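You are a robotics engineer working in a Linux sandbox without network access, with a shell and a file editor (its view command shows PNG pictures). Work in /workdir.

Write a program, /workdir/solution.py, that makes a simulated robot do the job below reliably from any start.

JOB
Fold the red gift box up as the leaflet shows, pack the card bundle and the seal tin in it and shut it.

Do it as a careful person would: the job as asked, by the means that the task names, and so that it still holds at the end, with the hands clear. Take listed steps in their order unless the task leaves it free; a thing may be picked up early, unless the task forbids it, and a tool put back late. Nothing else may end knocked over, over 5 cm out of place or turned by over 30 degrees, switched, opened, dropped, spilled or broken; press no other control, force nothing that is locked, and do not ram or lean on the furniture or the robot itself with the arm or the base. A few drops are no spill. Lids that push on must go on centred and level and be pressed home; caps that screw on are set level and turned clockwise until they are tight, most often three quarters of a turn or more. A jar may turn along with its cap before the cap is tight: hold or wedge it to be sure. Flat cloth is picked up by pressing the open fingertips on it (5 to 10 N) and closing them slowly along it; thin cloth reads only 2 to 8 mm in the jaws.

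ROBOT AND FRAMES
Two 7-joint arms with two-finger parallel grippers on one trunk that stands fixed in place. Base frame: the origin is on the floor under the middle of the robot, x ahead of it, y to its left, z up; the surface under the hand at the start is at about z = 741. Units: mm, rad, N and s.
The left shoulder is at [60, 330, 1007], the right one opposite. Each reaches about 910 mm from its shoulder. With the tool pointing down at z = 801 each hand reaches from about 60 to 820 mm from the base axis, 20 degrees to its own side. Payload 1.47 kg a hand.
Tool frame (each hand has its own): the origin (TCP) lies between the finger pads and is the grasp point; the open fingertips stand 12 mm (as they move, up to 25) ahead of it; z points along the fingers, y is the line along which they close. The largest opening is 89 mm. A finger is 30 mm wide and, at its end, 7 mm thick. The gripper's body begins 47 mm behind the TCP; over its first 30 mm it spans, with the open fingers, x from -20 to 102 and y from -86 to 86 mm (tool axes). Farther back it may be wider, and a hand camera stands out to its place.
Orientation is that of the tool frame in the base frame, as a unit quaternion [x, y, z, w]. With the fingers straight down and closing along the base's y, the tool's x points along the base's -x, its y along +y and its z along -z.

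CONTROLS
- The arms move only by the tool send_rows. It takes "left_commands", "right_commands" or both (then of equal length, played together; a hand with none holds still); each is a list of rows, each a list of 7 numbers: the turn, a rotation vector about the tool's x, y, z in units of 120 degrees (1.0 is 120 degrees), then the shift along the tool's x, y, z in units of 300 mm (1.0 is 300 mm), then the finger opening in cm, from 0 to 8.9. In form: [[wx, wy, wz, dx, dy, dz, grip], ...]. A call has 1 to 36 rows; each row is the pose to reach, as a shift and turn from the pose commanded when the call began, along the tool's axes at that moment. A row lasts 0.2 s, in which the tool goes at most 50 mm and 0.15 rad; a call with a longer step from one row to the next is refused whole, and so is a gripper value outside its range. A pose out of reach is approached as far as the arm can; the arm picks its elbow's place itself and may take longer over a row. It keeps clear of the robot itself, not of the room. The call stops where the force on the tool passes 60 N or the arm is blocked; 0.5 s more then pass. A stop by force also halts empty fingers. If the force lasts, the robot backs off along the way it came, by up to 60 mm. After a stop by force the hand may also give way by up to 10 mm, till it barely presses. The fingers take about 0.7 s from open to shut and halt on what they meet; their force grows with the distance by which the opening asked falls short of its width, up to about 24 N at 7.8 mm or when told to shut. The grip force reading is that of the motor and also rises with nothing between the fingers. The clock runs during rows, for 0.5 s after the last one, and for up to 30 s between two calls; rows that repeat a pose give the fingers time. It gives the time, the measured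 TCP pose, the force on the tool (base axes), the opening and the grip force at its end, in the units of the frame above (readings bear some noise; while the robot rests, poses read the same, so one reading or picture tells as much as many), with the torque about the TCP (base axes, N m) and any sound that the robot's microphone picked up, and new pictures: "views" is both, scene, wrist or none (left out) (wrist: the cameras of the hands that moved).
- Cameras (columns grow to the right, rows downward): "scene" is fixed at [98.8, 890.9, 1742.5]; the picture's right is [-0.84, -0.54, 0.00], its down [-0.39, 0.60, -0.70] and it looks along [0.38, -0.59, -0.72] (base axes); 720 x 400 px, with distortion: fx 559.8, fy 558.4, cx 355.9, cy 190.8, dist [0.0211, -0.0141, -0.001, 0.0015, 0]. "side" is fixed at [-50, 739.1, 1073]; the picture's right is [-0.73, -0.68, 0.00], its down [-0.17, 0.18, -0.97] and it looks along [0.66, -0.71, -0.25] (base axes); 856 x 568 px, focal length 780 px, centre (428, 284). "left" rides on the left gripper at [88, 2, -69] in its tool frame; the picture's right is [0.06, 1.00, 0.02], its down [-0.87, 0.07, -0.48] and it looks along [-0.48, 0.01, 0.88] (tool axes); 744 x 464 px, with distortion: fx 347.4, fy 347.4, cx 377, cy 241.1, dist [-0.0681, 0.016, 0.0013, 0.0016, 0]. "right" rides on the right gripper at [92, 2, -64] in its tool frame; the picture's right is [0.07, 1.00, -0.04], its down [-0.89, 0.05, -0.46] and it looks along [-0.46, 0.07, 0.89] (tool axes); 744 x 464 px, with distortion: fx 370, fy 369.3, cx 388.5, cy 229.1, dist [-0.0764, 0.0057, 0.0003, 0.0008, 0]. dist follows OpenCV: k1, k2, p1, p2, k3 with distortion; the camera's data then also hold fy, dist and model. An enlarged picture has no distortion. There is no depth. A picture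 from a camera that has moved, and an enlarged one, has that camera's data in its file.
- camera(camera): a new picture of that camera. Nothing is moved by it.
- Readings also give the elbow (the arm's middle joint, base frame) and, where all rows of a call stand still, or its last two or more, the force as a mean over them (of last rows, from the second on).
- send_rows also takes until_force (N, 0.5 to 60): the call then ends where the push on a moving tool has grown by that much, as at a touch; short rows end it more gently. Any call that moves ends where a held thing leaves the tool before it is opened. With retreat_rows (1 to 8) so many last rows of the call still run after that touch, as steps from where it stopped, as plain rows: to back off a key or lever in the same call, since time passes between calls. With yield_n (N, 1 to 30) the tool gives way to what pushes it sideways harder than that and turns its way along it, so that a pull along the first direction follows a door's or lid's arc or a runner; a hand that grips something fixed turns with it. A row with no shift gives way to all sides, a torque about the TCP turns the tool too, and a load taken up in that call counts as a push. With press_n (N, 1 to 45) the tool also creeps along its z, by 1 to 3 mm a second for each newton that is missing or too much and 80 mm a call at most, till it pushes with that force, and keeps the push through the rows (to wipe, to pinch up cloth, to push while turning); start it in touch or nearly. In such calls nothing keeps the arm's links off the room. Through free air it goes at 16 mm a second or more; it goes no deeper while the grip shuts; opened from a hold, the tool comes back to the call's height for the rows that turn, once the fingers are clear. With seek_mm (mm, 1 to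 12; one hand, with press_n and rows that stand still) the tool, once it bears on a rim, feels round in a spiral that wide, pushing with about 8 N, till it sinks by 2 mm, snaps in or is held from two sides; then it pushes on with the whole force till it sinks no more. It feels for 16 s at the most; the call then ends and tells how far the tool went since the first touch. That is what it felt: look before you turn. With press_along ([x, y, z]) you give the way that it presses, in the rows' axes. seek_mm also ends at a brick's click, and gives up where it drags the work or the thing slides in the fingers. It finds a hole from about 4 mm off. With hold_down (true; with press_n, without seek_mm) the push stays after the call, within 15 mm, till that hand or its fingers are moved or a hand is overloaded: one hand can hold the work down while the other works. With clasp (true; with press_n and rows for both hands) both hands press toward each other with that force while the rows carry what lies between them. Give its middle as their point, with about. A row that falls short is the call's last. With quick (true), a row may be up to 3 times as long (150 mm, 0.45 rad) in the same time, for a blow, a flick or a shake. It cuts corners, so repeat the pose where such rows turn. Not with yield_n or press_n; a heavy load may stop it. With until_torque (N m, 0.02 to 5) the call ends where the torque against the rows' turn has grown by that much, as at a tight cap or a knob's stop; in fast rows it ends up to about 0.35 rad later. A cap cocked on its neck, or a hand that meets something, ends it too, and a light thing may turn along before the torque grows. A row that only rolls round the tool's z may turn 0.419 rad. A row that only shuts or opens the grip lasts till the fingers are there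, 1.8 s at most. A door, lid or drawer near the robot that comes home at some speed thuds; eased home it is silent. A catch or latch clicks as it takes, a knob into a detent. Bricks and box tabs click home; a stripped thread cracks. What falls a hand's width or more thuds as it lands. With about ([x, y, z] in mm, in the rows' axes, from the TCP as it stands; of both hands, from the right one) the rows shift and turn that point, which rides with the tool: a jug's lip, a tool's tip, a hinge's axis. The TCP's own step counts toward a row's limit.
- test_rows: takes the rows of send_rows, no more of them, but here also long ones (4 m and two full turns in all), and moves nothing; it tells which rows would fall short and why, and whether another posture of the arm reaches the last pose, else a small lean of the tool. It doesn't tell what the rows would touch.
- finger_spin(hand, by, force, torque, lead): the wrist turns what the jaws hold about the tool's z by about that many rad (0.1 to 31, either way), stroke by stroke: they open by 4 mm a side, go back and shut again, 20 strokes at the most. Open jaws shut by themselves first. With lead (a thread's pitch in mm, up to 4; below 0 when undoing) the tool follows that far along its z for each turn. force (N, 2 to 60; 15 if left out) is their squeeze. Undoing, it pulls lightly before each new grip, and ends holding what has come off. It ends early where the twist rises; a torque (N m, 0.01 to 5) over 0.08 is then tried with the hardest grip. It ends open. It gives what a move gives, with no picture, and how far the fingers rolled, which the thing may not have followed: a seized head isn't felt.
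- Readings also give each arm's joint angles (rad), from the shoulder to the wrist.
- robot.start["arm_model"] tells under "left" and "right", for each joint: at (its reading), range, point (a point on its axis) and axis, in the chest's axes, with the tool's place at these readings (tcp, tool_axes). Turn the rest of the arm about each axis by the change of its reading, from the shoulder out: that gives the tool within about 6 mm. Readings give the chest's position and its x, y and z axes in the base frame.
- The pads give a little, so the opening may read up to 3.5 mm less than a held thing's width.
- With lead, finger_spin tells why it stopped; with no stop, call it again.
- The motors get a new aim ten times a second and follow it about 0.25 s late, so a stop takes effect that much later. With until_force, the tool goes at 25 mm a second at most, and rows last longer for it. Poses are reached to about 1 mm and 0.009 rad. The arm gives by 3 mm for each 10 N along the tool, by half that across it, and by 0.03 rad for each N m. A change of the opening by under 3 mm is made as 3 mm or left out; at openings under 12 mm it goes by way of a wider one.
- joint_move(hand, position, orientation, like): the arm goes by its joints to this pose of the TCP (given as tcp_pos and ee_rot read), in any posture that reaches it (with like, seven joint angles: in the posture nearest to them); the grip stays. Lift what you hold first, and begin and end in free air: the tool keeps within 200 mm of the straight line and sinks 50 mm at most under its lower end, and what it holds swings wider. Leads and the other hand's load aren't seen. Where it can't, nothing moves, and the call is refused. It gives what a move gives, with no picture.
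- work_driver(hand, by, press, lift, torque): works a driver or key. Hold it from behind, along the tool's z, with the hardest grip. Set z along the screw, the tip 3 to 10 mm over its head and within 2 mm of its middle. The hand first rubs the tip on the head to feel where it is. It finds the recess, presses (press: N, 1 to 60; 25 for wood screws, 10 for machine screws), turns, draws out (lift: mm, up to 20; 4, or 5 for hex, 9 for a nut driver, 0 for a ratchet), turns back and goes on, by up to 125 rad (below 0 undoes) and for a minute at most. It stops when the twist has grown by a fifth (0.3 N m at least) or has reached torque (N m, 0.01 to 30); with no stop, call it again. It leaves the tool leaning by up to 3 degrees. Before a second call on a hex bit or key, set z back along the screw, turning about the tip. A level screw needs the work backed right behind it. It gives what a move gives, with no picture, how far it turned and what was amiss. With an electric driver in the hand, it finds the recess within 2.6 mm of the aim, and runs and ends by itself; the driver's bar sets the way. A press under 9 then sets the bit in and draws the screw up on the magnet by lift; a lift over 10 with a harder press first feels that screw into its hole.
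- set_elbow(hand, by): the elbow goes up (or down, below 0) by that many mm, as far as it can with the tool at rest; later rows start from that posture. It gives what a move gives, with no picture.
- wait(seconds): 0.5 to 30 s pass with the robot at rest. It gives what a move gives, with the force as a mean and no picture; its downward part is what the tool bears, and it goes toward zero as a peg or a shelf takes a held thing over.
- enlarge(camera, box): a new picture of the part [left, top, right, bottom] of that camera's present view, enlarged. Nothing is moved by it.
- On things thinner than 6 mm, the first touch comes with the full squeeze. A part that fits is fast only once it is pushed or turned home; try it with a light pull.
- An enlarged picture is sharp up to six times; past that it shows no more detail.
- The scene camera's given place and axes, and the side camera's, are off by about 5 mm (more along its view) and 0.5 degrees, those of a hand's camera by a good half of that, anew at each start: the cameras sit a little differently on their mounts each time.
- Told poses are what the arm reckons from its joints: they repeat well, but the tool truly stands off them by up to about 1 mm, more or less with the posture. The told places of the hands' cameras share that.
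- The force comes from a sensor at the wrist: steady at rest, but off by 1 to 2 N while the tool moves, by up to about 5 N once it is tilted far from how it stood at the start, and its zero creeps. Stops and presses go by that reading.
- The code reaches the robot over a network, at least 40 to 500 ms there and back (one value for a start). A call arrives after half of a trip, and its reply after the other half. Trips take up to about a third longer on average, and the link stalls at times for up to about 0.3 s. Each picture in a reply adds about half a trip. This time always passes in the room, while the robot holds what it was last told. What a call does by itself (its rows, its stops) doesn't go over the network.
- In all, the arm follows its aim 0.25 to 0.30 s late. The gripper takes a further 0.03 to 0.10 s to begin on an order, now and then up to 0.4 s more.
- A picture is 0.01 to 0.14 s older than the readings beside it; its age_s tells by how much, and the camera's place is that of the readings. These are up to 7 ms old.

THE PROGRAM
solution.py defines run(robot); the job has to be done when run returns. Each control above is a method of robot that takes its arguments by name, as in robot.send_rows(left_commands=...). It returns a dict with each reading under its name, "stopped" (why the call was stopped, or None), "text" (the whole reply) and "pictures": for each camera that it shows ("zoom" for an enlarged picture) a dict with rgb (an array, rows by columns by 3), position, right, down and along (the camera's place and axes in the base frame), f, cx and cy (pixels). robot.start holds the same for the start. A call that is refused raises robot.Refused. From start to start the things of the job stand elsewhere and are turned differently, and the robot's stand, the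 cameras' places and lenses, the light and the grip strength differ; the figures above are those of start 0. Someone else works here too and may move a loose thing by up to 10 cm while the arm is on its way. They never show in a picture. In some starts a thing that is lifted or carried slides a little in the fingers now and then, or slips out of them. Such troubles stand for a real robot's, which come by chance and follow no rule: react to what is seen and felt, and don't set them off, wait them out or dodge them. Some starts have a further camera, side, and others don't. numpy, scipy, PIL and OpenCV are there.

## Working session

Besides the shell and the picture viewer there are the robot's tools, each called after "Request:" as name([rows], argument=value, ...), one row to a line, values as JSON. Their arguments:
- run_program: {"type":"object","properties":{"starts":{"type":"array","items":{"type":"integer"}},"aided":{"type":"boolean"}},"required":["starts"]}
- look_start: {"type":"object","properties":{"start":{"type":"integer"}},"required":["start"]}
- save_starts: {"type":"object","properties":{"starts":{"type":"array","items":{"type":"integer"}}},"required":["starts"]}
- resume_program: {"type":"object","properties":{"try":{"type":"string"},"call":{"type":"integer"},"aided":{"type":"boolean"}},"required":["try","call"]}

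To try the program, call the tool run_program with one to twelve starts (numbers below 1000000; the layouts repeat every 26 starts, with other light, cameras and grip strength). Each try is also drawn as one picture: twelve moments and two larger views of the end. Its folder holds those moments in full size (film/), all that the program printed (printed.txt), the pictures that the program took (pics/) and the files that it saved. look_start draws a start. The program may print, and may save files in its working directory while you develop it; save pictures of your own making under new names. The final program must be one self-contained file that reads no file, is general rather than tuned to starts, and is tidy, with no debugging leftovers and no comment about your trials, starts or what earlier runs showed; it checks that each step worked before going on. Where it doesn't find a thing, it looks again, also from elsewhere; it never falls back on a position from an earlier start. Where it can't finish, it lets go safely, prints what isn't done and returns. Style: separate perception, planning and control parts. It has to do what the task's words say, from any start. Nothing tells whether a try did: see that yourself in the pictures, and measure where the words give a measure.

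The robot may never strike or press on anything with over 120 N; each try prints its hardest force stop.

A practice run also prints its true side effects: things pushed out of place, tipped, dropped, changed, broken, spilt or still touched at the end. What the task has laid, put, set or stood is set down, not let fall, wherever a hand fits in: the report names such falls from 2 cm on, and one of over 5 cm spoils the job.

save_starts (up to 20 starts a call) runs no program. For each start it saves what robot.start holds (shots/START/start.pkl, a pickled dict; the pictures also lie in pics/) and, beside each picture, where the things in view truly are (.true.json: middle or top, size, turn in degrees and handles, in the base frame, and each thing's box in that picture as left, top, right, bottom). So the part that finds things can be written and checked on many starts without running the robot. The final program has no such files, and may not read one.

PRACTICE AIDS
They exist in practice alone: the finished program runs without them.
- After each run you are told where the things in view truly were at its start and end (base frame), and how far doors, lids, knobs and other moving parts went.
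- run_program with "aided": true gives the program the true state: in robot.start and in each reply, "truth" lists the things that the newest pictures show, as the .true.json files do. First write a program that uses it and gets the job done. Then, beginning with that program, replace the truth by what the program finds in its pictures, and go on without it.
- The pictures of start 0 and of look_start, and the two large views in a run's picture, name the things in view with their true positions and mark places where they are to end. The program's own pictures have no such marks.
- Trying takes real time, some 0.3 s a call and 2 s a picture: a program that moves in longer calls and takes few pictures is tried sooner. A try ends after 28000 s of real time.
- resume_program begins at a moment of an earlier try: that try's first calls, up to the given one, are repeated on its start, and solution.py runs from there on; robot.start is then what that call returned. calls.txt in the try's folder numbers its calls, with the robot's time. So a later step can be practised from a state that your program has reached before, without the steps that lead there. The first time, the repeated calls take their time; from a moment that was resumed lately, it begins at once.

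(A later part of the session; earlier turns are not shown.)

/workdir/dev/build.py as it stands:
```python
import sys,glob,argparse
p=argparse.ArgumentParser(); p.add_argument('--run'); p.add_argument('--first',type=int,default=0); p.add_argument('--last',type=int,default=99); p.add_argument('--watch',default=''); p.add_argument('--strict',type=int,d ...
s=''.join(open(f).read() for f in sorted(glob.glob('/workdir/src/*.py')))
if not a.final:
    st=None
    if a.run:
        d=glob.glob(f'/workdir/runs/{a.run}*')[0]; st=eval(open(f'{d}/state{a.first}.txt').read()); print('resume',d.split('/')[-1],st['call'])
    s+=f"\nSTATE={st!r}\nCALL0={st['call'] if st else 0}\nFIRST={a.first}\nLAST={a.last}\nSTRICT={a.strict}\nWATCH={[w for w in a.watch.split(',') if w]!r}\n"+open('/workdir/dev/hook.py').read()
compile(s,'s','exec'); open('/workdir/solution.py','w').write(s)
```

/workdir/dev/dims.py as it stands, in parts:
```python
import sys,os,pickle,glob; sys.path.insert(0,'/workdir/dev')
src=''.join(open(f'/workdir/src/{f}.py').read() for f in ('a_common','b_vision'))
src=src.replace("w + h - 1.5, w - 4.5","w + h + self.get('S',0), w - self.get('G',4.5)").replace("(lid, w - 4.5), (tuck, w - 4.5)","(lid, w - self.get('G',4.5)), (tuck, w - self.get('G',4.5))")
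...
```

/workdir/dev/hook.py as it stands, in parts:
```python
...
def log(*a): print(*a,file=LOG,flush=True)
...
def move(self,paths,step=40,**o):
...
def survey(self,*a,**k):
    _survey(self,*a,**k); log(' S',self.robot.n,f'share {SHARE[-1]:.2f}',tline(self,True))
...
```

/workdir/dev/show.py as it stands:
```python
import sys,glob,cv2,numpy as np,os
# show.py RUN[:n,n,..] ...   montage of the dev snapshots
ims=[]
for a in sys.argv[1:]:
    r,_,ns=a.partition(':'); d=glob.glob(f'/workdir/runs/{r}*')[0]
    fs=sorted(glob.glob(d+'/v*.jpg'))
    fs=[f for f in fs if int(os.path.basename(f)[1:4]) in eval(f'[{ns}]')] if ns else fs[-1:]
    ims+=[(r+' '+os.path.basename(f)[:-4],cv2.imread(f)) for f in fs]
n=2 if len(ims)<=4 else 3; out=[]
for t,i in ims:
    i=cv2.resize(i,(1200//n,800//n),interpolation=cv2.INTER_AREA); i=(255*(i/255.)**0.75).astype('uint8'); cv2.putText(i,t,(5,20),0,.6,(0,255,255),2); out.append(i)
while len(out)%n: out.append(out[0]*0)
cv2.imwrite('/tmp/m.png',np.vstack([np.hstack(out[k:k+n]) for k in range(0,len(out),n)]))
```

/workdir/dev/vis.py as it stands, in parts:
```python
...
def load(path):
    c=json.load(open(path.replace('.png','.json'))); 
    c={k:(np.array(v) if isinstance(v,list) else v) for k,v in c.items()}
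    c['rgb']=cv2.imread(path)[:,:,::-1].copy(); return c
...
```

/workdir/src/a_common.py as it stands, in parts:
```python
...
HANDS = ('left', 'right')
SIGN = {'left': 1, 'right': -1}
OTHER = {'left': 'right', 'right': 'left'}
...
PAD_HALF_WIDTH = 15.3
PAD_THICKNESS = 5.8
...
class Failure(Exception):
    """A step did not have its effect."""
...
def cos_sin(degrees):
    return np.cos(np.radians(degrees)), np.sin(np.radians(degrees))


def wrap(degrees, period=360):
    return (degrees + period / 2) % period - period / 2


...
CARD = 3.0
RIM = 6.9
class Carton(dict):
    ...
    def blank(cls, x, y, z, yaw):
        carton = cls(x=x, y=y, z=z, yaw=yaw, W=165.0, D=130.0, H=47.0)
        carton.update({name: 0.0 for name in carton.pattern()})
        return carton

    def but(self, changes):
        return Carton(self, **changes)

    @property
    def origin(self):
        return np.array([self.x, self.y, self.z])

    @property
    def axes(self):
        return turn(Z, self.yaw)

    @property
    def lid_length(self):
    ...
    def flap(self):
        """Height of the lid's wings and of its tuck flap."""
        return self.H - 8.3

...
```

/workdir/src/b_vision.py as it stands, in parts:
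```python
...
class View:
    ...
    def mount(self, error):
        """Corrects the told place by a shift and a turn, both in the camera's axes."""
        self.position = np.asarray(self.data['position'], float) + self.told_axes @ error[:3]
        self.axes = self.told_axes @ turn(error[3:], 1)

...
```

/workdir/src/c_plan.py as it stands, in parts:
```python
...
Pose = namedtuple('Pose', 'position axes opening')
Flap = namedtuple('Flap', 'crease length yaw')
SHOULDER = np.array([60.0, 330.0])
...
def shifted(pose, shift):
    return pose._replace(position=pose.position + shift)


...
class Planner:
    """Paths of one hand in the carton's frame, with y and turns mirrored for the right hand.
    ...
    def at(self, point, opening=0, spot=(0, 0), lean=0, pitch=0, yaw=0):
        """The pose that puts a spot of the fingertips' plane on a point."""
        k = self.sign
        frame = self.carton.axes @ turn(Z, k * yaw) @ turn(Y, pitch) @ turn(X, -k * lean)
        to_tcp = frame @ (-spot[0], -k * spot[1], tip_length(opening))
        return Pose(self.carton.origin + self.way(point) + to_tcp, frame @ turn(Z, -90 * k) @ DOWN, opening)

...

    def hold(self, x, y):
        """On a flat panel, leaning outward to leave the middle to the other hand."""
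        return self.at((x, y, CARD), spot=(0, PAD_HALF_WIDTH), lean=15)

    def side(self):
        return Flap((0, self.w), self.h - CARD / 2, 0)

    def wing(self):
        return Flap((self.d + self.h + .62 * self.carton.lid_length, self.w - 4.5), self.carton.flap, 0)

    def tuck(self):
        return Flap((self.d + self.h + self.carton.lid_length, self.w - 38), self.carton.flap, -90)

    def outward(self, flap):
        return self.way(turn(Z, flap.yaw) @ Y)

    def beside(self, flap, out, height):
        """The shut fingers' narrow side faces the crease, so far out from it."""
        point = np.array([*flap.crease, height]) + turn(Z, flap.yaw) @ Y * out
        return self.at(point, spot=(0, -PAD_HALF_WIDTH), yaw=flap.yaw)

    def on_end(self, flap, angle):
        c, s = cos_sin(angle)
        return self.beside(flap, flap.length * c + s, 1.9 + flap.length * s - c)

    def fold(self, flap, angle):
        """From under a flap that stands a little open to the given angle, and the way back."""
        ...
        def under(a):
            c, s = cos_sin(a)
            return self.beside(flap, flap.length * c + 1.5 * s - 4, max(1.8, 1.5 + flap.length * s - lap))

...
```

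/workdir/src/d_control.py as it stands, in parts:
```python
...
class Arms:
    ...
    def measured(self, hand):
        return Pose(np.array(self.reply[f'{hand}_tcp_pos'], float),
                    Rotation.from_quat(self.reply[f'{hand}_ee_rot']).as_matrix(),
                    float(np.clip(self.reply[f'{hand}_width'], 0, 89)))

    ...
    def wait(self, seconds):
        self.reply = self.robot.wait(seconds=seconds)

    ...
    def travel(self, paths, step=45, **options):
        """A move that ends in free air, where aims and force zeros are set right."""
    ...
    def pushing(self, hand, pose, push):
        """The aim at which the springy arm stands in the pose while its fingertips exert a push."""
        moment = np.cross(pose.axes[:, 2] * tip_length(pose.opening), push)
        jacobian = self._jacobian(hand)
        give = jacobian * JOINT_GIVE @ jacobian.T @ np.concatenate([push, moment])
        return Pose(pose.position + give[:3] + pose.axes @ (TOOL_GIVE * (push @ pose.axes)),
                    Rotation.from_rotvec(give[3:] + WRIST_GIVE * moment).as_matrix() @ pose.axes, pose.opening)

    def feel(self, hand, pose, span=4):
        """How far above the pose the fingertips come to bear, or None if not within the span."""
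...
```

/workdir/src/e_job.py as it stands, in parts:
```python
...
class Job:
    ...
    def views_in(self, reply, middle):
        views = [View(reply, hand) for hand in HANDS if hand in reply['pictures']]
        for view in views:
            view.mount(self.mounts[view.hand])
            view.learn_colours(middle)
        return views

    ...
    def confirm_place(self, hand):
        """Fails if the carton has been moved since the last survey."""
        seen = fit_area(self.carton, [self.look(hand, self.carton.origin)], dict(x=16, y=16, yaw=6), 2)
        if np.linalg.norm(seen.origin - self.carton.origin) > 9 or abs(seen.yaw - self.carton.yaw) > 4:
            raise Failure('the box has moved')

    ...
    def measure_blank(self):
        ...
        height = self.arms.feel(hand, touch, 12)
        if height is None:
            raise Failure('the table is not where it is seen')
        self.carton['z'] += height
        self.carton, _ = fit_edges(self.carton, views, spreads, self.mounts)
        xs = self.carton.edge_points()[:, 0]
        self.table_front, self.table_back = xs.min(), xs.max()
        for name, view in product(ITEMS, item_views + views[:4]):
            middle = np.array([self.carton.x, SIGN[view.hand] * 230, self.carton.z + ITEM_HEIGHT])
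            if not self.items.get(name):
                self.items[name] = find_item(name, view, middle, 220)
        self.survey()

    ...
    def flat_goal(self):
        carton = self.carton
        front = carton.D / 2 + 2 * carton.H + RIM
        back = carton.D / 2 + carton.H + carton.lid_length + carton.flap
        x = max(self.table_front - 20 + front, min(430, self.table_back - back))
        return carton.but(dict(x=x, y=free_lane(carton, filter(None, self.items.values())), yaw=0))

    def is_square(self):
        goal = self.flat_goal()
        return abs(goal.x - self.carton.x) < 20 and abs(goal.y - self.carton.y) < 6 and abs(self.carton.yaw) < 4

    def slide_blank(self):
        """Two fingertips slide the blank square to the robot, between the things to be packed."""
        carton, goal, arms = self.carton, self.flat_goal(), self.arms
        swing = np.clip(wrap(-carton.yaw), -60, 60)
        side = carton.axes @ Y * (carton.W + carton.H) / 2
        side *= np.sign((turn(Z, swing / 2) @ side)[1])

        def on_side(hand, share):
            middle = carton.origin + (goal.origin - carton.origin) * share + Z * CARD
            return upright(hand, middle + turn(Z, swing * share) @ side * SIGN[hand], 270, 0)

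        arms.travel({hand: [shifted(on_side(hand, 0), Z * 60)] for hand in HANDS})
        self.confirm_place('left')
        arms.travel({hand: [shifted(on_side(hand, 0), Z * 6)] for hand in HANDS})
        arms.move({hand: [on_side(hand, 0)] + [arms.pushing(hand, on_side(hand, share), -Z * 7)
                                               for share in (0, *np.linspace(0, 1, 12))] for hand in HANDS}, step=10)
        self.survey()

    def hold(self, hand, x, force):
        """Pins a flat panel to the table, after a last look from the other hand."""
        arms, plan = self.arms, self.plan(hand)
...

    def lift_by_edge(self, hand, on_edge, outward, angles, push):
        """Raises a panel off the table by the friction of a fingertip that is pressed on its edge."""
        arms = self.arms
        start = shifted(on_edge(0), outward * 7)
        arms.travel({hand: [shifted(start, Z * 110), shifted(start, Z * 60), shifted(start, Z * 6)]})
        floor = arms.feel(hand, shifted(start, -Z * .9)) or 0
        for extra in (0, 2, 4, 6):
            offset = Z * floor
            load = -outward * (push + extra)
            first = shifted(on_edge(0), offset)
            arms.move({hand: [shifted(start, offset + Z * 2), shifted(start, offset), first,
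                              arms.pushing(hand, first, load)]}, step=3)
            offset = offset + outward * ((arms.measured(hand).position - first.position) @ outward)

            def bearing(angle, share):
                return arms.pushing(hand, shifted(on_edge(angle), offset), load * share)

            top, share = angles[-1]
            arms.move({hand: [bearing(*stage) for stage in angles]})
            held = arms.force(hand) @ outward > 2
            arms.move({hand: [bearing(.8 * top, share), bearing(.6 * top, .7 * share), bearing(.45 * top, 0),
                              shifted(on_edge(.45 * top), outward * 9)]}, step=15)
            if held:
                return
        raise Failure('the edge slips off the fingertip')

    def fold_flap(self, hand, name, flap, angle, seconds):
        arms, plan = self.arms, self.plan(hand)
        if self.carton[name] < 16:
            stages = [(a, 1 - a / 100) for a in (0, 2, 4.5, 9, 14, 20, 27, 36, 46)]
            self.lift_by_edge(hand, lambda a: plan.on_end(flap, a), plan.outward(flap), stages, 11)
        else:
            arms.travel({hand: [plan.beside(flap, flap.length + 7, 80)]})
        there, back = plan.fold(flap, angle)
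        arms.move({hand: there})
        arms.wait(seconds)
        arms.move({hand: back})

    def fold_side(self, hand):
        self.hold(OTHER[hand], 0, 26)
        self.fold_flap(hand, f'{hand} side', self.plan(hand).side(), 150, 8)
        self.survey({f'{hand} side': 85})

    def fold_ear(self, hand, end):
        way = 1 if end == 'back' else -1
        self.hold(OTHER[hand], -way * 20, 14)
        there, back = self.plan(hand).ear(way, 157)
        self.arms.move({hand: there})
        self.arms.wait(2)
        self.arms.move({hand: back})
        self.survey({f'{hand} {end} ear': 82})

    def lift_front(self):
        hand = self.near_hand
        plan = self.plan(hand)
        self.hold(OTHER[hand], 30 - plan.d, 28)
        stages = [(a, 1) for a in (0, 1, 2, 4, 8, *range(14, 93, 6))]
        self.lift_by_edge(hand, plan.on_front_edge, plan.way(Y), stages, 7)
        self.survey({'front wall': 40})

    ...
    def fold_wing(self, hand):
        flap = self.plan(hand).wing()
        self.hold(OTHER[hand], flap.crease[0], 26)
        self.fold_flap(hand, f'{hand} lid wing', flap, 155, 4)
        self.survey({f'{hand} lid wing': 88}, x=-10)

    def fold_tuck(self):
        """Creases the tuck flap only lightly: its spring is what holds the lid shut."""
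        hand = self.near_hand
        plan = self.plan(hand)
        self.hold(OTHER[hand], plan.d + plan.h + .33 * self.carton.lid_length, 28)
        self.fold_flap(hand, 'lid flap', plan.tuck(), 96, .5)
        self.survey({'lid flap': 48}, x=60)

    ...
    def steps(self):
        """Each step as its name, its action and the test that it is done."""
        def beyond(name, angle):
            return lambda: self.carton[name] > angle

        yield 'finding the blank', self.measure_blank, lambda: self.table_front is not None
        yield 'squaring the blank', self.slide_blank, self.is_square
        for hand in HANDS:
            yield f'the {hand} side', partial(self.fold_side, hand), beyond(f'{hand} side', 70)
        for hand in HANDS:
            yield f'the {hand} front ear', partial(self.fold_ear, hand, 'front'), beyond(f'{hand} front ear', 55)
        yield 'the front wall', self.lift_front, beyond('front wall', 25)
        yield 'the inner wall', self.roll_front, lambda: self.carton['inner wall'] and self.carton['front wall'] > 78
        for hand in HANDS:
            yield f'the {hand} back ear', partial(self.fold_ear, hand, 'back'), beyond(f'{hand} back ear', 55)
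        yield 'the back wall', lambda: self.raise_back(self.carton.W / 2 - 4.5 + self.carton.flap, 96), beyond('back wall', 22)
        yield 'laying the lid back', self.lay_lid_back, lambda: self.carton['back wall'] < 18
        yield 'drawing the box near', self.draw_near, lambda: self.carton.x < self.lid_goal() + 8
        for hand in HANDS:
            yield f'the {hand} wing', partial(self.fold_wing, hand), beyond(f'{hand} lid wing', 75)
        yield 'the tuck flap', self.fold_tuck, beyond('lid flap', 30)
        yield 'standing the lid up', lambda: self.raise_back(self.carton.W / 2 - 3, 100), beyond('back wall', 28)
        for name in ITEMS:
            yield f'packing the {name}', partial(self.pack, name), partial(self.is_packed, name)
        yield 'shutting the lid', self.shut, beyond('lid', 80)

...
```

```bash
cd /workdir && cat > dev/ed.py <<'EOF'
import re
def sub(f,a,b,n=1):
    p=f'/workdir/src/{f}.py'; s=open(p).read(); assert s.count(a)>=1 and (n==0 or s.count(a)==n),(a,s.count(a)); open(p,'w').write(s.replace(a,b))
def fn(f,name,new):
    p=f'/workdir/src/{f}.py'; s=open(p).read()
    m=list(re.finditer(r'^( *)def '+name+r'\(.*\n(?:(?:\1 +.*)?\n)*',s,re.M)); assert len(m)==1,(name,len(m)); m=m[0]
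    old=m.group(0); tail=old[len(old.rstrip('\n')):]
    open(p,'w').write(s[:m.start()]+(new.strip('\n')+tail if new.strip() else '')+s[m.end():])
EOF
python - <<'EOF'
import sys; sys.path.insert(0,'dev')
from ed import *
sub('a_common','''    @property
    def origin''','''    def moved(self, shift):
        return self.but(dict(zip('xyz', self.origin + shift)))

    @property
    def origin''')
sub('c_plan',"'crease length yaw'","'crease way length spot yaw'")
fn('c_plan','hold','''
    def hold(self, x, y):
        """On a flat panel, leaning outward to leave the middle to the other hand."""
        return self.at((x, y, CARD), 40, (0, PAD_HALF_WIDTH), lean=15)

    def by_inner_wall(self, out=0):
        """On the table, with a finger's back at the side edge of the flat inner wall."""
        return self.at((-self.d - .73 * self.w - 18, self.w - 4.3 + out, 0), spot=(PAD_THICKNESS, 0), yaw=-90)
''')
fn('c_plan','side','''
    def side(self):
        return Flap((0, self.w), Y, self.h, (0, -PAD_HALF_WIDTH), 0)

    def whole_front(self):
        return Flap((-self.d, .55 * self.w), -X, 2 * self.h + RIM - 2, (PAD_THICKNESS, 0), 0)
''')
fn('c_plan','wing','''
    def wing(self):
        crease = self.d + self.h + .62 * self.carton.lid_length, self.w - 4.5
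        return Flap(crease, Y, self.carton.flap, (0, -PAD_HALF_WIDTH), 0)
''')
fn('c_plan','tuck','''
    def tuck(self):
        crease = self.d + self.h + self.carton.lid_length, self.w - 38
        return Flap(crease, X, self.carton.flap, (0, -PAD_HALF_WIDTH), -90)
''')
fn('c_plan','outward','''
    def along(self, flap, angle):
        c, s = cos_sin(angle)
        return self.way(flap.way * c + Z * s)
''')
fn('c_plan','beside','''
    def beside(self, flap, out, height):
        """The shut fingers face the flap's crease from so far out."""
        return self.at(np.array([*flap.crease, height]) + flap.way * out, spot=flap.spot, yaw=flap.yaw)
''')
sub('c_plan','flap.length * c + s, 1.9 + flap.length * s - c)','flap.length * c + 1.5 * s, 1.5 + flap.length * s - 1.5 * c)')
fn('c_plan','on_front_edge','')
sub('c_plan',"lap = 9\n","lap = 10\n"); sub('c_plan',"1.5 * s - 4, max","1.5 * s - 5, max")
fn('e_job','slide_blank','''
    def slide_blank(self):
        """Two fingertips guide the blank square to the robot, between the things to be packed."""
        carton, arms = self.carton, self.arms
        shift, swing = self.flat_goal().origin - carton.origin, np.clip(wrap(-carton.yaw), -70, 70)
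        stages = [carton.moved(shift * u).but({'yaw': carton.yaw + swing * u}) for u in (0, *np.linspace(0, 1, 12))]

        def guiding(hand, stage):
            plan = Planner(stage, hand)
            return arms.pushing(hand, plan.by_inner_wall(), plan.way((0, -3, -.5)))

        arms.travel({hand: [shifted(self.plan(hand).by_inner_wall(6), Z * 110)] for hand in HANDS})
        self.confirm_place('left')
        arms.travel({hand: [shifted(self.plan(hand).by_inner_wall(6), Z * 6)] for hand in HANDS})
        arms.move({hand: [self.plan(hand).by_inner_wall(6)] * 2 + [guiding(hand, stage) for stage in stages]
                   for hand in HANDS}, step=10)
        self.carton = stages[-1]
        arms.move({hand: [self.plan(hand).by_inner_wall(4)] for hand in HANDS}, step=3)
        self.survey()
''')
fn('e_job','hold','''
    def hold(self, hand, x, force, inset=27):
        """Pins a flat panel to the table, after a last look from the other hand."""
        arms, plan = self.arms, self.plan(hand)
        pose = plan.hold(x, plan.w - inset)
        arms.travel({hand: [shifted(pose, Z * 150), shifted(pose, Z * 70)]})
        self.confirm_place(OTHER[hand])
        arms.move({hand: [shifted(pose, Z * 8), pose, arms.pushing(hand, pose, -Z * force)]}, step=25)
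''')
fn('e_job','lift_by_edge','''
    def prise(self, hand, flap, top, push):
        """Raises a flap off the table by the friction of a fingertip that is pressed on its end."""
        arms = self.arms

        def bearing(angle, force, out=0):
            plan = Planner(self.carton.moved(Z * floor), hand)
            way, down = plan.along(flap, angle), 0 if angle else 1.5
            return arms.pushing(hand, shifted(plan.on_end(flap, angle), way * out), -way * force - Z * down)

        start = self.plan(hand).beside(flap, flap.length + 8, 0)
        arms.travel({hand: [shifted(start, Z * z) for z in (110, 60, 6)]})
        floor = arms.feel(hand, start) or 0
        for force in push * np.array([1, 1.2, 1.4]):
            arms.move({hand: [bearing(4, 0, 8), bearing(0, 0, 8), bearing(0, 0), bearing(0, force)]}, step=4)
            outward = self.plan(hand).along(flap, 0)
            give = (arms.measured(hand).position - self.plan(hand).on_end(flap, 0).position) @ outward
            self.carton = self.carton.moved(outward * give)
            arms.move({hand: [bearing(angle, force) for angle in top * np.linspace(0, 1, 10) ** 1.5]})
            held = arms.force(hand) @ self.plan(hand).along(flap, top) > force / 3
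            arms.move({hand: [bearing(.8 * top, force), bearing(.6 * top, .6 * force), bearing(.5 * top, 0),
                              bearing(.5 * top, 0, 10)]}, step=15)
            if held:
                return
            if give < -5:
                break
        raise Failure('the edge slips off the fingertip')
''')
fn('e_job','fold_flap','''
    def fold_flap(self, hand, name, flap, angle, seconds):
        arms = self.arms
        if self.carton[name] < 16:
            self.prise(hand, flap, 42, 15)
        else:
            arms.travel({hand: [self.plan(hand).beside(flap, flap.length + 7, 80)]})
        there, back = self.plan(hand).fold(flap, angle)
        arms.move({hand: there})
        arms.wait(seconds)
        arms.move({hand: back})
''')
fn('e_job','lift_front','''
    def lift_front(self):
        hand = self.near_hand
        self.hold(OTHER[hand], 10, 28, inset=50)
        self.prise(hand, self.plan(hand).whole_front(), 65, 8)
        self.survey({'front wall': 35})
''')
sub('e_job',"self.hold(OTHER[hand], 0, 26)","self.hold(OTHER[hand], 0, 32)")
sub('e_job',"-way * 20, 14","-way * 8, 14")
sub('e_job',"flap.crease[0], 26)","flap.crease[0], 32)"); sub('e_job',"lid_length, 28)","lid_length, 32)")
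sub('e_job',"""            middle = np.array([self.carton.x, SIGN""","""            view.mount(self.mounts[view.hand])
            middle = np.array([self.carton.x, SIGN""")
EOF
cat > dev/l.sh <<'EOF'
#!/bin/bash
# l.sh RUN [tail n]: summary lines and the tail of the details
for d in /workdir/runs/$1*; do echo "### $(basename $d)"; grep -v '^  [.>~#] ' $d/log.txt | awk '/^==/{printf "%s ",$2; next}{print}' | cut -c1-${3:-170}; [ -n "$2" ] && grep '^  [>!~#] ' $d/log.txt | tail -$2 | cut -c1-150; done
EOF
chmod +x dev/l.sh; python dev/build.py
```

```text
(no output)
```

Request:
run_program(starts=[2,12], aided=true)

```text
start 2: the program ran to its end; ended at 214 s after 94 calls; force stops 0; side effects: gift box is still touched; picture: runs/032_start2/film.png
truly, at the start (base frame, mm): red gift box middle [489.0, -80.0, 733.0], turned -44.0 degrees; card bundle middle [466.0, 249.0, 740.0], turned -122.0 degrees; red gift box inside top [491.0, -78.0, 735.0], turned -44.0 degrees; seal tin middle [559.0, -235.0, 741.0], turned -93.0 degrees; red gift box inner wall middle [394.0, -176.0, 733.0], turned to 0.0 degrees (shut 90.0, open 0.0); red gift box wall top middle [412.0, -158.0, 733.0], turned to -0.0 degrees (shut 90.0, open 0.0); red gift box front wall middle [430.0, -140.0, 733.0], turned to -0.0 degrees (shut 90.0, open 0.0); red gift box right front ear middle [501.0, -215.0, 733.0], turned to -0.0 degrees (shut 90.0, open 0.0); red gift box left front ear middle [353.0, -70.0, 733.0], turned to -0.0 degrees (shut 90.0, open 0.0); red gift box right side middle [563.0, -152.0, 733.0], turned to 0.0 degrees (shut 90.0, open 0.0); red gift box left back ear middle [475.0, 53.0, 733.0], turned to 0.0 degrees (shut 90.0, open 0.0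); red gift box left lid wing middle [541.0, 105.0, 733.0], turned to 0.0 degrees (shut 90.0, open 0.0); red gift box left side middle [416.0, -7.0, 733.0], turned to 0.0 degrees (shut 90.0, open 0.0); red gift box back wall middle [549.0, -19.0, 733.0], turned to -0.0 degrees (shut 90.0, open 0.0); red gift box right back ear middle [622.0, -92.0, 733.0], turned to 0.0 degrees (shut 90.0, open 0.0); red gift box lid middle [605.0, 38.0, 733.0], turned to -0.0 degrees (shut 90.0, open 0.0)
truly, at the end (base frame, mm): red gift box middle [465.0, 1.0, 733.0], turned -90.0 degrees; card bundle middle [466.0, 249.0, 740.0], turned -122.0 degrees; red gift box inside top [467.0, 1.0, 735.0], turned -90.0 degrees; seal tin middle [559.0, -235.0, 741.0], turned -93.0 degrees; red gift box right side middle [465.0, -84.0, 755.0], turned to 82.7 degrees (shut 90.0, open 0.0); red gift box right front ear middle [404.0, -54.0, 759.0], turned to 87.7 degrees (shut 90.0, open 0.0); red gift box back wall middle [550.0, 0.0, 733.0], turned to 0.0 degrees (shut 90.0, open 0.0); red gift box inner wall middle [330.0, 2.0, 733.0], turned to -0.1 degrees (shut 90.0, open 0.0); red gift box front wall middle [380.0, 1.0, 733.0], turned to 0.2 degrees (shut 90.0, open 0.0); red gift box right back ear middle [548.0, -89.0, 754.0], turned to -11.7 degrees (shut 90.0, open 0.0); red gift box wall top middle [355.0, 1.0, 734.0], turned to -0.3 degrees (shut 90.0, open 0.0); red gift box left front ear middle [405.0, 57.0, 759.0], turned to 88.6 degrees (shut 90.0, open 0.0); red gift box left side middle [466.0, 85.0, 755.0], turned to 81.7 degrees (shut 90.0, open 0.0); red gift box left back ear middle [550.0, 89.0, 754.0], turned to -10.6 degrees (shut 90.0, open 0.0); red gift box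 lid middle [630.0, -1.0, 733.0], turned to -0.0 degrees (shut 90.0, open 0.0); red gift box right lid wing middle [632.0, -94.0, 733.0], turned to 0.0 degrees (shut 90.0, open 0.0)
truly, parts that move: red gift box inner wall turns from 90 (shut) to 0 (open) degrees: 0 at the start, -0.1 to 0.1 on the way, -0.1 at the end; red gift box wall top turns from 90 (shut) to 0 (open) degrees: -0 at the start, -0.3 to -0 on the way, -0.3 at the end; red gift box front wall turns from 90 (shut) to 0 (open) degrees: -0 at the start, -0 to 0.2 on the way, 0.2 at the end; red gift box right front ear turns from 90 (shut) to 0 (open) degrees: -0 at the start, -26.5 to 154.7 on the way, 87.7 at the end; red gift box left front ear turns from 90 (shut) to 0 (open) degrees: -0 at the start, -24.6 to 156.2 on the way, 88.6 at the end; red gift box right side turns from 90 (shut) to 0 (open) degrees: 0 at the start, 0 to 145.4 on the way, 82.7 at the end; red gift box left back ear turns from 90 (shut) to 0 (open) degrees: 0 at the start, -24.5 to 0 on the way, -10.6 at the end; red gift box left lid wing turns from 90 (shut) to 0 (open) degrees: 0 at the start, 0 to 0 on the way, 0 at the end
END False the front wall

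start 12: the program ran to its end; ended at 206 s after 101 calls; force stops 0; side effects: gift box is still touched; picture: runs/032_start12/film.png
truly, at the start (base frame, mm): red gift box middle [495.0, -60.0, 740.0], turned -73.0 degrees; card bundle middle [505.0, 219.0, 747.0], turned 116.0 degrees; red gift box inside top [496.0, -59.0, 742.0], turned -73.0 degrees; seal tin middle [523.0, -220.0, 747.0], turned -116.0 degrees; red gift box right front ear middle [441.0, -177.0, 740.0], turned to -0.0 degrees (shut 90.0, open 0.0); red gift box right side middle [523.0, -153.0, 740.0], turned to -0.0 degrees (shut 90.0, open 0.0); red gift box left back ear middle [547.0, 57.0, 740.0], turned to 0.0 degrees (shut 90.0, open 0.0); red gift box right back ear middle [603.0, -128.0, 740.0], turned to 0.0 degrees (shut 90.0, open 0.0); red gift box front wall middle [414.0, -84.0, 740.0], turned to -0.0 degrees (shut 90.0, open 0.0); red gift box left side middle [467.0, 33.0, 740.0], turned to -0.0 degrees (shut 90.0, open 0.0); red gift box left lid wing middle [629.0, 71.0, 740.0], turned to 0.0 degrees (shut 90.0, open 0.0); red gift box wall top middle [389.0, -91.0, 740.0], turned to 0.0 degrees (shut 90.0, open 0.0); red gift box inner wall middle [365.0, -99.0, 740.0], turned to 0.0 degrees (shut 90.0, open 0.0); red gift box back wall middle [576.0, -36.0, 740.0], turned to -0.0 degrees (shut 90.0, open 0.0); red gift box left front ear middle [385.0, 8.0, 740.0], turned to -0.0 degrees (shut 90.0, open 0.0); red gift box right lid wing middle [679.0, -95.0, 740.0], turned to 0.0 degrees (shut 90.0, open 0.0)
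truly, at the end (base frame, mm): red gift box middle [469.0, -2.0, 740.0], turned -91.0 degrees; card bundle middle [505.0, 219.0, 747.0], turned 116.0 degrees; red gift box inside top [470.0, -2.0, 742.0], turned -91.0 degrees; seal tin middle [523.0, -220.0, 747.0], turned -116.0 degrees; red gift box right side middle [468.0, -80.0, 762.0], turned to 82.3 degrees (shut 90.0, open 0.0); red gift box inner wall middle [341.0, 0.0, 773.0], turned to 1.3 degrees (shut 90.0, open 0.0); red gift box right front ear middle [408.0, -52.0, 766.0], turned to 87.6 degrees (shut 90.0, open 0.0); red gift box back wall middle [553.0, -3.0, 740.0], turned to 0.0 degrees (shut 90.0, open 0.0); red gift box wall top middle [363.0, -1.0, 760.0], turned to 6.3 degrees (shut 90.0, open 0.0); red gift box left side middle [470.0, 75.0, 762.0], turned to 82.9 degrees (shut 90.0, open 0.0); red gift box front wall middle [386.0, -1.0, 749.0], turned to 23.9 degrees (shut 90.0, open 0.0); red gift box left front ear middle [410.0, 49.0, 766.0], turned to 88.0 degrees (shut 90.0, open 0.0); red gift box right back ear middle [551.0, -85.0, 762.0], turned to -10.7 degrees (shut 90.0, open 0.0); red gift box left back ear middle [553.0, 80.0, 762.0], turned to -12.5 degrees (shut 90.0, open 0.0); red gift box lid middle [633.0, -4.0, 740.0], turned to -0.0 degrees (shut 90.0, open 0.0); red gift box right lid wing middle [634.0, -90.0, 740.0], turned to 0.0 degrees (shut 90.0, open 0.0)
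truly, parts that move: red gift box right front ear turns from 90 (shut) to 0 (open) degrees: -0 at the start, -24.9 to 155.3 on the way, 87.6 at the end; red gift box right side turns from 90 (shut) to 0 (open) degrees: -0 at the start, -0 to 144.9 on the way, 82.3 at the end; red gift box left back ear turns from 90 (shut) to 0 (open) degrees: 0 at the start, -27.9 to 0 on the way, -12.5 at the end; red gift box right back ear turns from 90 (shut) to 0 (open) degrees: 0 at the start, -24.9 to 0 on the way, -10.7 at the end; red gift box front wall turns from 90 (shut) to 0 (open) degrees: -0 at the start, -0 to 54.1 on the way, 23.9 at the end; red gift box left side turns from 90 (shut) to 0 (open) degrees: -0 at the start, -0 to 146 on the way, 82.9 at the end; red gift box left lid wing turns from 90 (shut) to 0 (open) degrees: 0 at the start, 0 to 0 on the way, 0 at the end; red gift box wall top turns from 90 (shut) to 0 (open) degrees: 0 at the start, -2.5 to 14.8 on the way, 6.3 at the end
END False the front wall
```

```bash
cd /workdir && dev/l.sh 032 9 130 | grep -v '^  i'; grep -h 'prise' runs/032_start12/log.txt | head -8 | cut -c1-100
```

```text
### 032_start12
0   i card bundle (array([505.5, 218. , 755.6]), 116, 52.5, 1.26) ([505.0, 219.0, 747.0], 116.0, 52.0)
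 S 20 share 0.98 box[495.8 -59.9  16.5] err[ 0.8  0.1 -0.5]
  dims [149.6 125.   44.5 738.6] [149.0, 124.0, 3.0] [739.0, 742.0] [-0.9 -0.5  5.7  0.1 -0.  -0.2] [ 1.3 -0.  -4.5  0.  -0.1 -0. 
1  S 28 share 0.85 box[468.3   7.2  -0.3] err[ 0.3 -0.8 -0.3]
 RETRY squaring the blank
 S 36 share 0.94 box[465.    0.7   0.3] err[ 1.  -0.3  0.3]
2  S 51 share 0.81 box[464.6  -2.8   0.2] err[ 0.6 -0.8  0.2] ls=86(87) lfe=-12(0) lbe=-12(0)
3  S 66 share 0.73 box[464.5   0.8   0.4] err[ 0.5 -0.2 -0.6] rs=86(86) rfe=-11(0) rbe=-11(0)
4  S 75 share 0.78 box[464.5   0.4   0.2] err[ 0.5  0.4 -0.8] ls=83(85) lfe=88(89)
5  S 84 share 0.84 box[463.    0.1   0.4] err[-0.   0.1 -0.6] rs=82(83) rfe=88(94)
6  FAILURE the edge slips off the fingertip
 EXC RuntimeError('failure')
END False the front wall t 205.7 real 267
  > 92 prise+17 l[-108.6   42.5   77.2] F[0.1 0.3 0. ] w0
  > 93 prise+19 l[-156.6   41.3   50.5] F[-0.2 -0.2 -0.3] w0
  > 94 prise+13 l[-163.5   43.1   -6.9] F[-10.3   2.9   0.4] w0
  > 95 prise+17 l[-108.3   42.8   77.2] F[ 0.   0.3 -0.1] w0
  > 96 prise+19 l[-157.    40.9   50.7] F[-0.4  0.2  0.1] w0
  > 97 prise+13 l[-159.4   40.    -4.7] F[-6.1 -0.3  1.3] w0
  > 98 prise+17 l[-108.7   42.5   76.6] F[-1.8 -0.1  1. ] w0
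  > 99 prise+19 l[-156.8   41.2   50.2] F[ 0.1  0.4 -0.1] w0
  # 101 box[462.9   0.1   0.4] err[-6.1  2.1  1.4] fw=24 wt=6
### 032_start2
0   i card bundle (array([465.7, 249.5, 748.4]), 58, 50.0, 1.2) ([466.0, 249.0, 740.0], -122.0, 50.0)
 S 20 share 0.99 box[489.4 -80.5  45.5] err[ 0.4 -0.5  0.5]
  dims [163.4 126.5  43.9 731.4] [163.0, 126.0, 3.0] [732.0, 735.0] [-4.3 -0.4 -3.7  0.1 -0.1 -0.2] [ 2.  -2.2  1.4  0.1 -0.2  0.1
1  S 28 share 0.99 box[462.6   0.4   0.3] err[-0.4 -0.6  0.3]
2  S 43 share 0.89 box[463.1  -1.6   0. ] err[-0.9 -0.6  0. ] ls=86(86) lfe=-11(0) lbe=-11(0)
3  S 58 share 0.83 box[463.9   0.8   0.2] err[-0.1 -0.2  0.2] rs=86(86) rfe=-12(0) rbe=-12(0)
4  S 68 share 0.83 box[463.2   1.1   0.1] err[-0.8  0.1  0.1] ls=82(82) lfe=89(89)
5  S 77 share 0.91 box[462.4   1.2   0.2] err[-0.6  0.2  0.2] rs=83(83) rfe=88(88)
6  FAILURE the edge slips off the fingertip
 EXC RuntimeError('failure')
END False the front wall t 213.0 real 270
  > 85 prise+17 l[-108.4   45.7   78.4] F[-0.1  0.1 -0.1] w0
  > 86 prise+19 l[-156.6   44.5   50.9] F[0.3 0.  0.1] w0
  > 87 prise+13 l[-163.2   45.7   -4.9] F[-12.4   2.5   3.8] w0
  > 88 prise+17 l[-108.    45.6   78.5] F[ 0.  -0.3  0.2] w0
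  > 89 prise+19 l[-156.5   44.6   51.2] F[ 0.  -0.2  0.3] w0
  > 90 prise+13 l[-160.7   44.6   -4. ] F[-9.3 -0.8  1. ] w0
  > 91 prise+17 l[-107.7   46.1   77.8] F[ 0.4 -0.3  0.3] w0
  > 92 prise+19 l[-155.8   45.    51.3] F[0.5 0.  0.4] w0
  # 94 box[457.    1.2   0.2] err[-8.   0.2  0.2]
  . 40 prise+10 l[ -0.6 142.6   6. ] F[ 0.2  0.2 -0.4] w0
  > 42 prise+13 l[ -0.5 132.4   0.6] F[ 0.  12.1  1.9] w0
  > 43 prise+17 l[ -1.  125.   27.4] F[ 1.5 11.5  3.6] w0
  > 44 prise+19 l[  0.  141.2  20.6] F[ 0.  -0.1 -0.1] w0
  . 55 prise+10 r[  -0.9 -142.5    6.3] F[ 0.2  0.3 -0.3] w0
  > 57 prise+13 r[   0.2 -132.9   -0.4] F[ -0.2 -12.    2.2] w0
  > 58 prise+17 r[  -0.4 -124.7   26.2] F[  0.9 -11.6   3.6] w0
  > 59 prise+19 r[  -0.2 -141.2   19. ] F[-0.2 -0.   0. ] w0
```

```bash
cd /workdir && for s in 12 2; do sed -n '/== 6/,$p' runs/032_start$s/log.txt | head -10 | cut -c1-100; done; sed -n '/== 1/,/== 2/p' runs/032_start12/log.txt | grep '>' | cut -c1-140; python dev/show.py 032_start12 032_start2
```

```text
== 6 the front wall call 84 t 167.4 real 215
  . 85 hold+4 r[  8.7 -10.2  76.2] F[-0.4 -0.5  0.5] w40
  > 87 hold+6 r[10.2 -9.8  4.8] F[ 0.9  1.4 21.2] w42
  . 88 prise+10 l[-170.7   41.3    5.9] F[-0.2 -0.1 -0.4] w0
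  > 89 feel+3 l[-170.6   41.5   -3.8] F[ 0.1  0.1 -0.4] w0
  > 90 feel+3 l[-170.3   41.1   -5.6] F[-1.2  1.5  5.3] w0
  > 91 prise+13 l[-163.5   41.6   -5. ] F[-11.1   0.8   4.8] w0
  > 92 prise+17 l[-108.6   42.5   77.2] F[0.1 0.3 0. ] w0
  > 93 prise+19 l[-156.6   41.3   50.5] F[-0.2 -0.2 -0.3] w0
  > 94 prise+13 l[-163.5   43.1   -6.9] F[-10.3   2.9   0.4] w0
== 6 the front wall call 77 t 171.2 real 215
  . 78 hold+4 r[ 10.2 -17.3  77. ] F[0.1 0.  0.1] w40
  > 80 hold+6 r[ 10.7 -16.8   6.3] F[-0.1 -0.1 27. ] w41
  . 81 prise+10 l[-169.6   44.6    6.3] F[ 0.2  0.1 -0.1] w0
  > 82 feel+3 l[-169.2   43.9   -3.6] F[0.  0.  0.3] w0
  > 83 feel+3 l[-169.8   43.8   -4.4] F[-5.4  3.3 14.4] w0
  > 84 prise+13 l[-167.1   44.6   -4.4] F[-18.3   0.9   5.7] w0
  > 85 prise+17 l[-108.4   45.7   78.4] F[-0.1  0.1 -0.1] w0
  > 86 prise+19 l[-156.6   44.5   50.9] F[0.3 0.  0.1] w0
  > 87 prise+13 l[-163.2   45.7   -4.9] F[-12.4   2.5   3.8] w0
  > 24 slide_blank+13 l[-120.6  173.3    3.4] F[-0.2 -0.9  6.2] w0 r[-164.2   33.     0.3] F[ 0.3 -0.5 -0.1] w0
  > 25 slide_blank+16 l[-133.7   78.     3.2] F[-0.2 -1.9  5.3] w0 r[-135.7  -80.5   -0.2] F[ 0.2  0.1 -0.1] w0
  > 32 slide_blank+13 l[-138.4   69.5    0.4] F[0.3 5.6 2.4] w0 r[-138.4  -83.8   -0.2] F[ 0.5 -3.7  1.6] w0
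  > 33 slide_blank+16 l[-135.1   80.3    0.5] F[-0.1 -0.4 -0.1] w0 r[-135.5  -79.5   -0.2] F[ 0.2 -0.2 -0.2] w0
```

View /tmp/m.png

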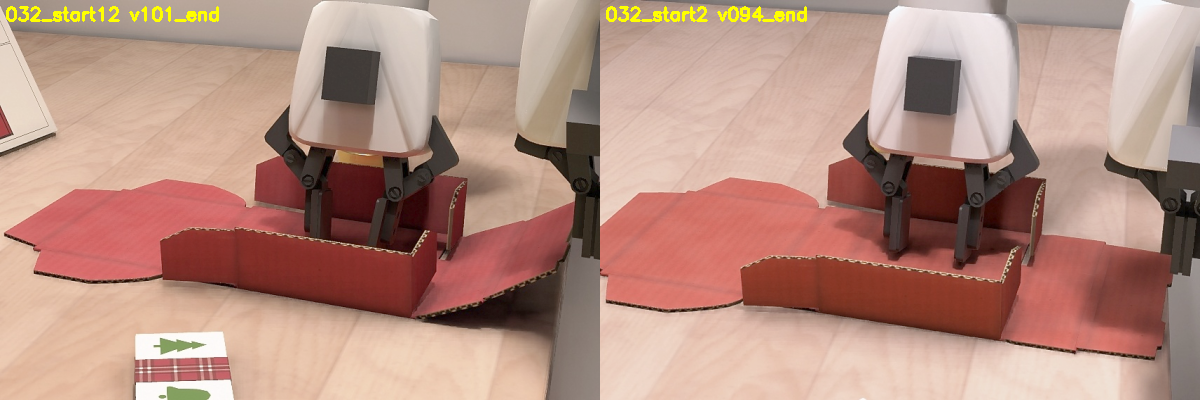

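```bash
cd /workdir && sed -n '/== 1/,/== 2/p' runs/032_start12/log.txt | head -4 | cut -c1-140; python - <<'EOF'
import pickle,numpy as np
np.set_printoptions(precision=2,suppress=True,linewidth=200)
from scipy.spatial.transform import Rotation as R
for s in (12,2):
  for tag,aim,r in pickle.load(open(f'/workdir/runs/032_start{s}/data.pkl','rb')):
    for h in ('left','right'):
        e=np.degrees(R.from_matrix(aim[h][1].T@R.from_quat(r[h+'_ee_rot']).as_matrix()).magnitude())
        if tag.startswith(('slide_blank+12','hold+6')) and (e>1 or 'slide' in tag): print(s,tag,h,round(e,1),np.array(r[h+'_tcp_pos'])-aim[h][0],r[h+'_joint angles'])
print(pickle.load(open('/workdir/shots/12/start.pkl','rb'))['arm_model']['left']['range'])
EOF
```

```text
== 1 squaring the blank call 20 t 25.7 real 28
  . 21 slide_blank+10 l[-135.3   82.8  109.9] F[-0.1 -0.  -0.3] w0 r[-134.2  -82.9  110.9] F[ 0.1  0.7 -0.2] w0
  . 23 slide_blank+12 l[-135.    82.7    6.1] F[ 0.2 -0.2  0.1] w0 r[-134.6  -81.7    5.4] F[-0.3 -0.1  0.2] w0
  > 24 slide_blank+13 l[-120.6  173.3    3.4] F[-0.2 -0.9  6.2] w0 r[-164.2   33.     0.3] F[ 0.3 -0.5 -0.1] w0
12 slide_blank+12 left 0.2 [0.08 0.48 0.1 ] [0.489, 0.314, 0.387, 2.32, -0.222, 0.543, 1.337]
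12 slide_blank+12 right 0.1 [ 0.29  0.78 -0.6 ] [2.367, -0.216, -1.998, 2.618, -0.445, 0.475, 0.475]
12 slide_blank+12 left 0.0 [0.58 0.05 0.4 ] [0.321, 0.084, 0.384, 2.634, -0.073, 0.433, 0.766]
12 slide_blank+12 right 0.1 [-0.37  0.01 -0.3 ] [2.52, -0.464, -1.855, 2.545, -0.822, 0.628, 1.354]
12 hold+6 right 1.3 [ 6.46  3.94 15.33] [2.789, -0.604, -2.262, 2.231, -0.538, 0.445, 2.454]
12 hold+6 left 1.5 [ 9.99 -3.78 20.65] [0.34, 0.389, 0.241, 2.239, 0.314, 0.414, 1.848]
12 hold+6 right 1.0 [ 5.31  4.95 13.27] [2.817, -0.691, -2.234, 2.143, -0.651, 0.508, 2.559]
2 slide_blank+12 left 0.2 [-0.3   0.16 -0.4 ] [1.78, 0.674, -0.794, 1.993, 0.691, 0.77, 1.363]
2 slide_blank+12 right 0.1 [0.46 0.16 0.2 ] [0.819, 0.243, -0.569, 2.484, 0.295, 0.469, -0.796]
[[-3.05433, 3.05433], [-2.02458, 2.05949], [-3.05433, 3.05433], [-0.05236, 3.15905], [-3.05433, 3.05433], [-1.65806, 3.10669], [-3.05433, 3.05433]]
```

```bash
cd /workdir && python - <<'EOF'
import sys; sys.path.insert(0,'dev')
from ed import *
sub('c_plan',".73 * self.w - 18",".73 * self.w - 21")
sub('e_job',"(0, -3, -.5)","(0, -2.5, -1.5)"); sub('e_job',"for hand in HANDS}, step=10)\n        self.carton = stages","for hand in HANDS}, step=7)\n        self.carton = stages")
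sub('e_job',"self.table_front - 20 + front","self.table_front + 3 + front")
sub('e_job',"abs(goal.x - self.carton.x) < 20","-6 < self.carton.x - goal.x < 20")
fn('e_job','prise','''
    def prise(self, hand, flap, top, push):
        """Raises a flap off the table by the friction of a fingertip that is pressed on its end."""
        arms = self.arms

        def bearing(angle, force, out=0):
            plan = Planner(self.carton.moved(Z * floor), hand)
            way, down = plan.along(flap, angle), 0 if angle else 2
            return arms.pushing(hand, shifted(plan.on_end(flap, angle), way * out), -way * force - Z * down)

        floor, outward = 0, self.plan(hand).along(flap, 0)
        arms.travel({hand: [self.plan(hand).beside(flap, flap.length + 9, z) for z in (110, 60, 6)]})
        for force in push * np.array([1, 1.2, 1.4]):
            arms.move({hand: [bearing(4, 0, 9), bearing(0, 0, 9), bearing(0, 0), bearing(0, force)]}, step=4)
            miss = arms.measured(hand).position - self.plan(hand).on_end(flap, 0).position
            if arms.force(hand) @ outward < force / 4 or miss[2] > 2.7:
                raise Failure('the flap does not end where it is seen')
            self.carton, floor = self.carton.moved(outward * (miss @ outward)), min(miss[2], 1)
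            arms.move({hand: [bearing(angle, force) for angle in top * np.linspace(0, 1, 10) ** 1.5]})
            held = arms.force(hand) @ self.plan(hand).along(flap, top) > force / 3
            arms.move({hand: [bearing(.8 * top, force), bearing(.6 * top, .6 * force), bearing(.5 * top, 0),
                              bearing(.5 * top, 0, 10)]}, step=15)
            if held:
                return
        raise Failure('the edge slips off the fingertip')
''')
sub('e_job',"whole_front(), 65, 8","whole_front(), 70, 8"); sub('e_job',"beyond('front wall', 25)","beyond('front wall', 22)")
EOF
python dev/build.py --run 032_start2 --first 1 --watch roll_front
```

```text
resume 032_start2 20
```

Request:
resume_program(try="032_start2", call=20, aided=true)

```text
start 2: the program ran to its end; ended at 210 s after 70 calls; force stops 0; side effects: gift box is still touched; picture: runs/033_start2/film.png
truly, at the start (base frame, mm): red gift box middle [489.0, -80.0, 733.0], turned -44.0 degrees; card bundle middle [466.0, 249.0, 740.0], turned -122.0 degrees; red gift box inside top [491.0, -78.0, 735.0], turned -44.0 degrees; seal tin middle [559.0, -235.0, 741.0], turned -93.0 degrees; red gift box inner wall middle [394.0, -176.0, 733.0], turned to 0.0 degrees (shut 90.0, open 0.0); red gift box wall top middle [412.0, -158.0, 733.0], turned to -0.0 degrees (shut 90.0, open 0.0); red gift box front wall middle [430.0, -140.0, 733.0], turned to -0.0 degrees (shut 90.0, open 0.0); red gift box right front ear middle [501.0, -215.0, 733.0], turned to -0.0 degrees (shut 90.0, open 0.0); red gift box left front ear middle [353.0, -70.0, 733.0], turned to -0.0 degrees (shut 90.0, open 0.0); red gift box right side middle [563.0, -152.0, 733.0], turned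 to 0.0 degrees (shut 90.0, open 0.0); red gift box left back ear middle [475.0, 53.0, 733.0], turned to 0.0 degrees (shut 90.0, open 0.0); red gift box left lid wing middle [541.0, 105.0, 733.0], turned to 0.0 degrees (shut 90.0, open 0.0); red gift box left side middle [416.0, -7.0, 733.0], turned to 0.0 degrees (shut 90.0, open 0.0); red gift box back wall middle [549.0, -19.0, 733.0], turned to -0.0 degrees (shut 90.0, open 0.0); red gift box right back ear middle [622.0, -92.0, 733.0], turned to 0.0 degrees (shut 90.0, open 0.0); red gift box lid middle [605.0, 38.0, 733.0], turned to -0.0 degrees (shut 90.0, open 0.0)
truly, at the end (base frame, mm): red gift box middle [488.0, 0.0, 733.0], turned -90.0 degrees; card bundle middle [466.0, 249.0, 740.0], turned -122.0 degrees; red gift box inside top [490.0, 0.0, 735.0], turned -90.0 degrees; seal tin middle [559.0, -235.0, 741.0], turned -93.0 degrees; red gift box left side middle [487.0, 84.0, 755.0], turned to 82.2 degrees (shut 90.0, open 0.0); red gift box left front ear middle [426.0, 55.0, 759.0], turned to 86.9 degrees (shut 90.0, open 0.0); red gift box back wall middle [573.0, 1.0, 733.0], turned to 0.0 degrees (shut 90.0, open 0.0); red gift box inner wall middle [353.0, -1.0, 734.0], turned to -0.0 degrees (shut 90.0, open 0.0); red gift box left back ear middle [571.0, 89.0, 754.0], turned to -9.5 degrees (shut 90.0, open 0.0); red gift box front wall middle [403.0, -1.0, 734.0], turned to 0.9 degrees (shut 90.0, open 0.0); red gift box wall top middle [378.0, -1.0, 734.0], turned to -0.3 degrees (shut 90.0, open 0.0); red gift box right front ear middle [427.0, -56.0, 759.0], turned to 87.2 degrees (shut 90.0, open 0.0); red gift box right side middle [489.0, -85.0, 755.0], turned to 82.2 degrees (shut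 90.0, open 0.0); red gift box right back ear middle [573.0, -88.0, 754.0], turned to -10.8 degrees (shut 90.0, open 0.0); red gift box lid middle [653.0, 1.0, 733.0], turned to -0.0 degrees (shut 90.0, open 0.0); red gift box left lid wing middle [655.0, 94.0, 733.0], turned to 0.0 degrees (shut 90.0, open 0.0)
truly, parts that move: red gift box inner wall turns from 90 (shut) to 0 (open) degrees: 0 at the start, -0.7 to 0.3 on the way, -0 at the end; red gift box wall top turns from 90 (shut) to 0 (open) degrees: -0 at the start, -0.6 to 0.1 on the way, -0.3 at the end; red gift box front wall turns from 90 (shut) to 0 (open) degrees: -0 at the start, -0 to 0.9 on the way, 0.9 at the end; red gift box right front ear turns from 90 (shut) to 0 (open) degrees: -0 at the start, -24.7 to 153.5 on the way, 87.2 at the end; red gift box left front ear turns from 90 (shut) to 0 (open) degrees: -0 at the start, -23.1 to 153.4 on the way, 86.9 at the end; red gift box right side turns from 90 (shut) to 0 (open) degrees: 0 at the start, 0 to 144.7 on the way, 82.2 at the end; red gift box left back ear turns from 90 (shut) to 0 (open) degrees: 0 at the start, -23 to 0 on the way, -9.5 at the end; red gift box left lid wing turns from 90 (shut) to 0 (open) degrees: 0 at the start, 0 to 0 on the way, 0 at the end
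END False the front wall
```

```bash
cd /workdir && sed -n '/== 6/,$p' runs/033_start2/log.txt | cut -c1-100; python dev/show.py 033_start2
```

```text
== 6 the front wall call 75 t 169.0 real 180
  . 76 hold+4 l[ 9.5 17.6 76.8] F[-0.2 -0.1  0.1] w40
  > 78 hold+6 l[10.4 17.8  6.9] F[-2.8  0.8 31. ] w39
  . 79 prise+10 r[-172.   -45.     5.8] F[0.  0.1 0.3] w0
  > 80 prise+12 r[-163.5  -45.2    0.4] F[-11.2  -1.    4.9] w0
  > 81 prise+17 r[-100.9  -45.9   86.4] F[ 0.  -0.1 -0.2] w0
  > 82 prise+19 r[-153.6  -44.8   59.6] F[ 0.1 -0.1 -0.2] w0
  > 83 prise+12 r[-161.6  -45.5    0.6] F[-8.2 -1.2  1.2] w0
  > 84 prise+17 r[-101.6  -46.4   85.5] F[-0.1 -0.1 -0.3] w0
  > 85 prise+19 r[-154.3  -44.8   60. ] F[ 0.2  0.2 -0.3] w0
  > 86 prise+12 r[-161.4  -45.4    0.4] F[-10.7  -0.2   2.1] w0
  > 87 prise+17 r[-101.1  -46.9   84.5] F[-0.1  0.2 -0.2] w0
  > 88 prise+19 r[-153.8  -44.8   59.7] F[ 0.3  0.  -0.3] w0
 FAILURE the edge slips off the fingertip
 EXC RuntimeError('failure')
  # 90 box[485.8  -0.7  -0.1] err[-2.2 -0.7 -0.1]
END False the front wall t 208.8 real 234
```

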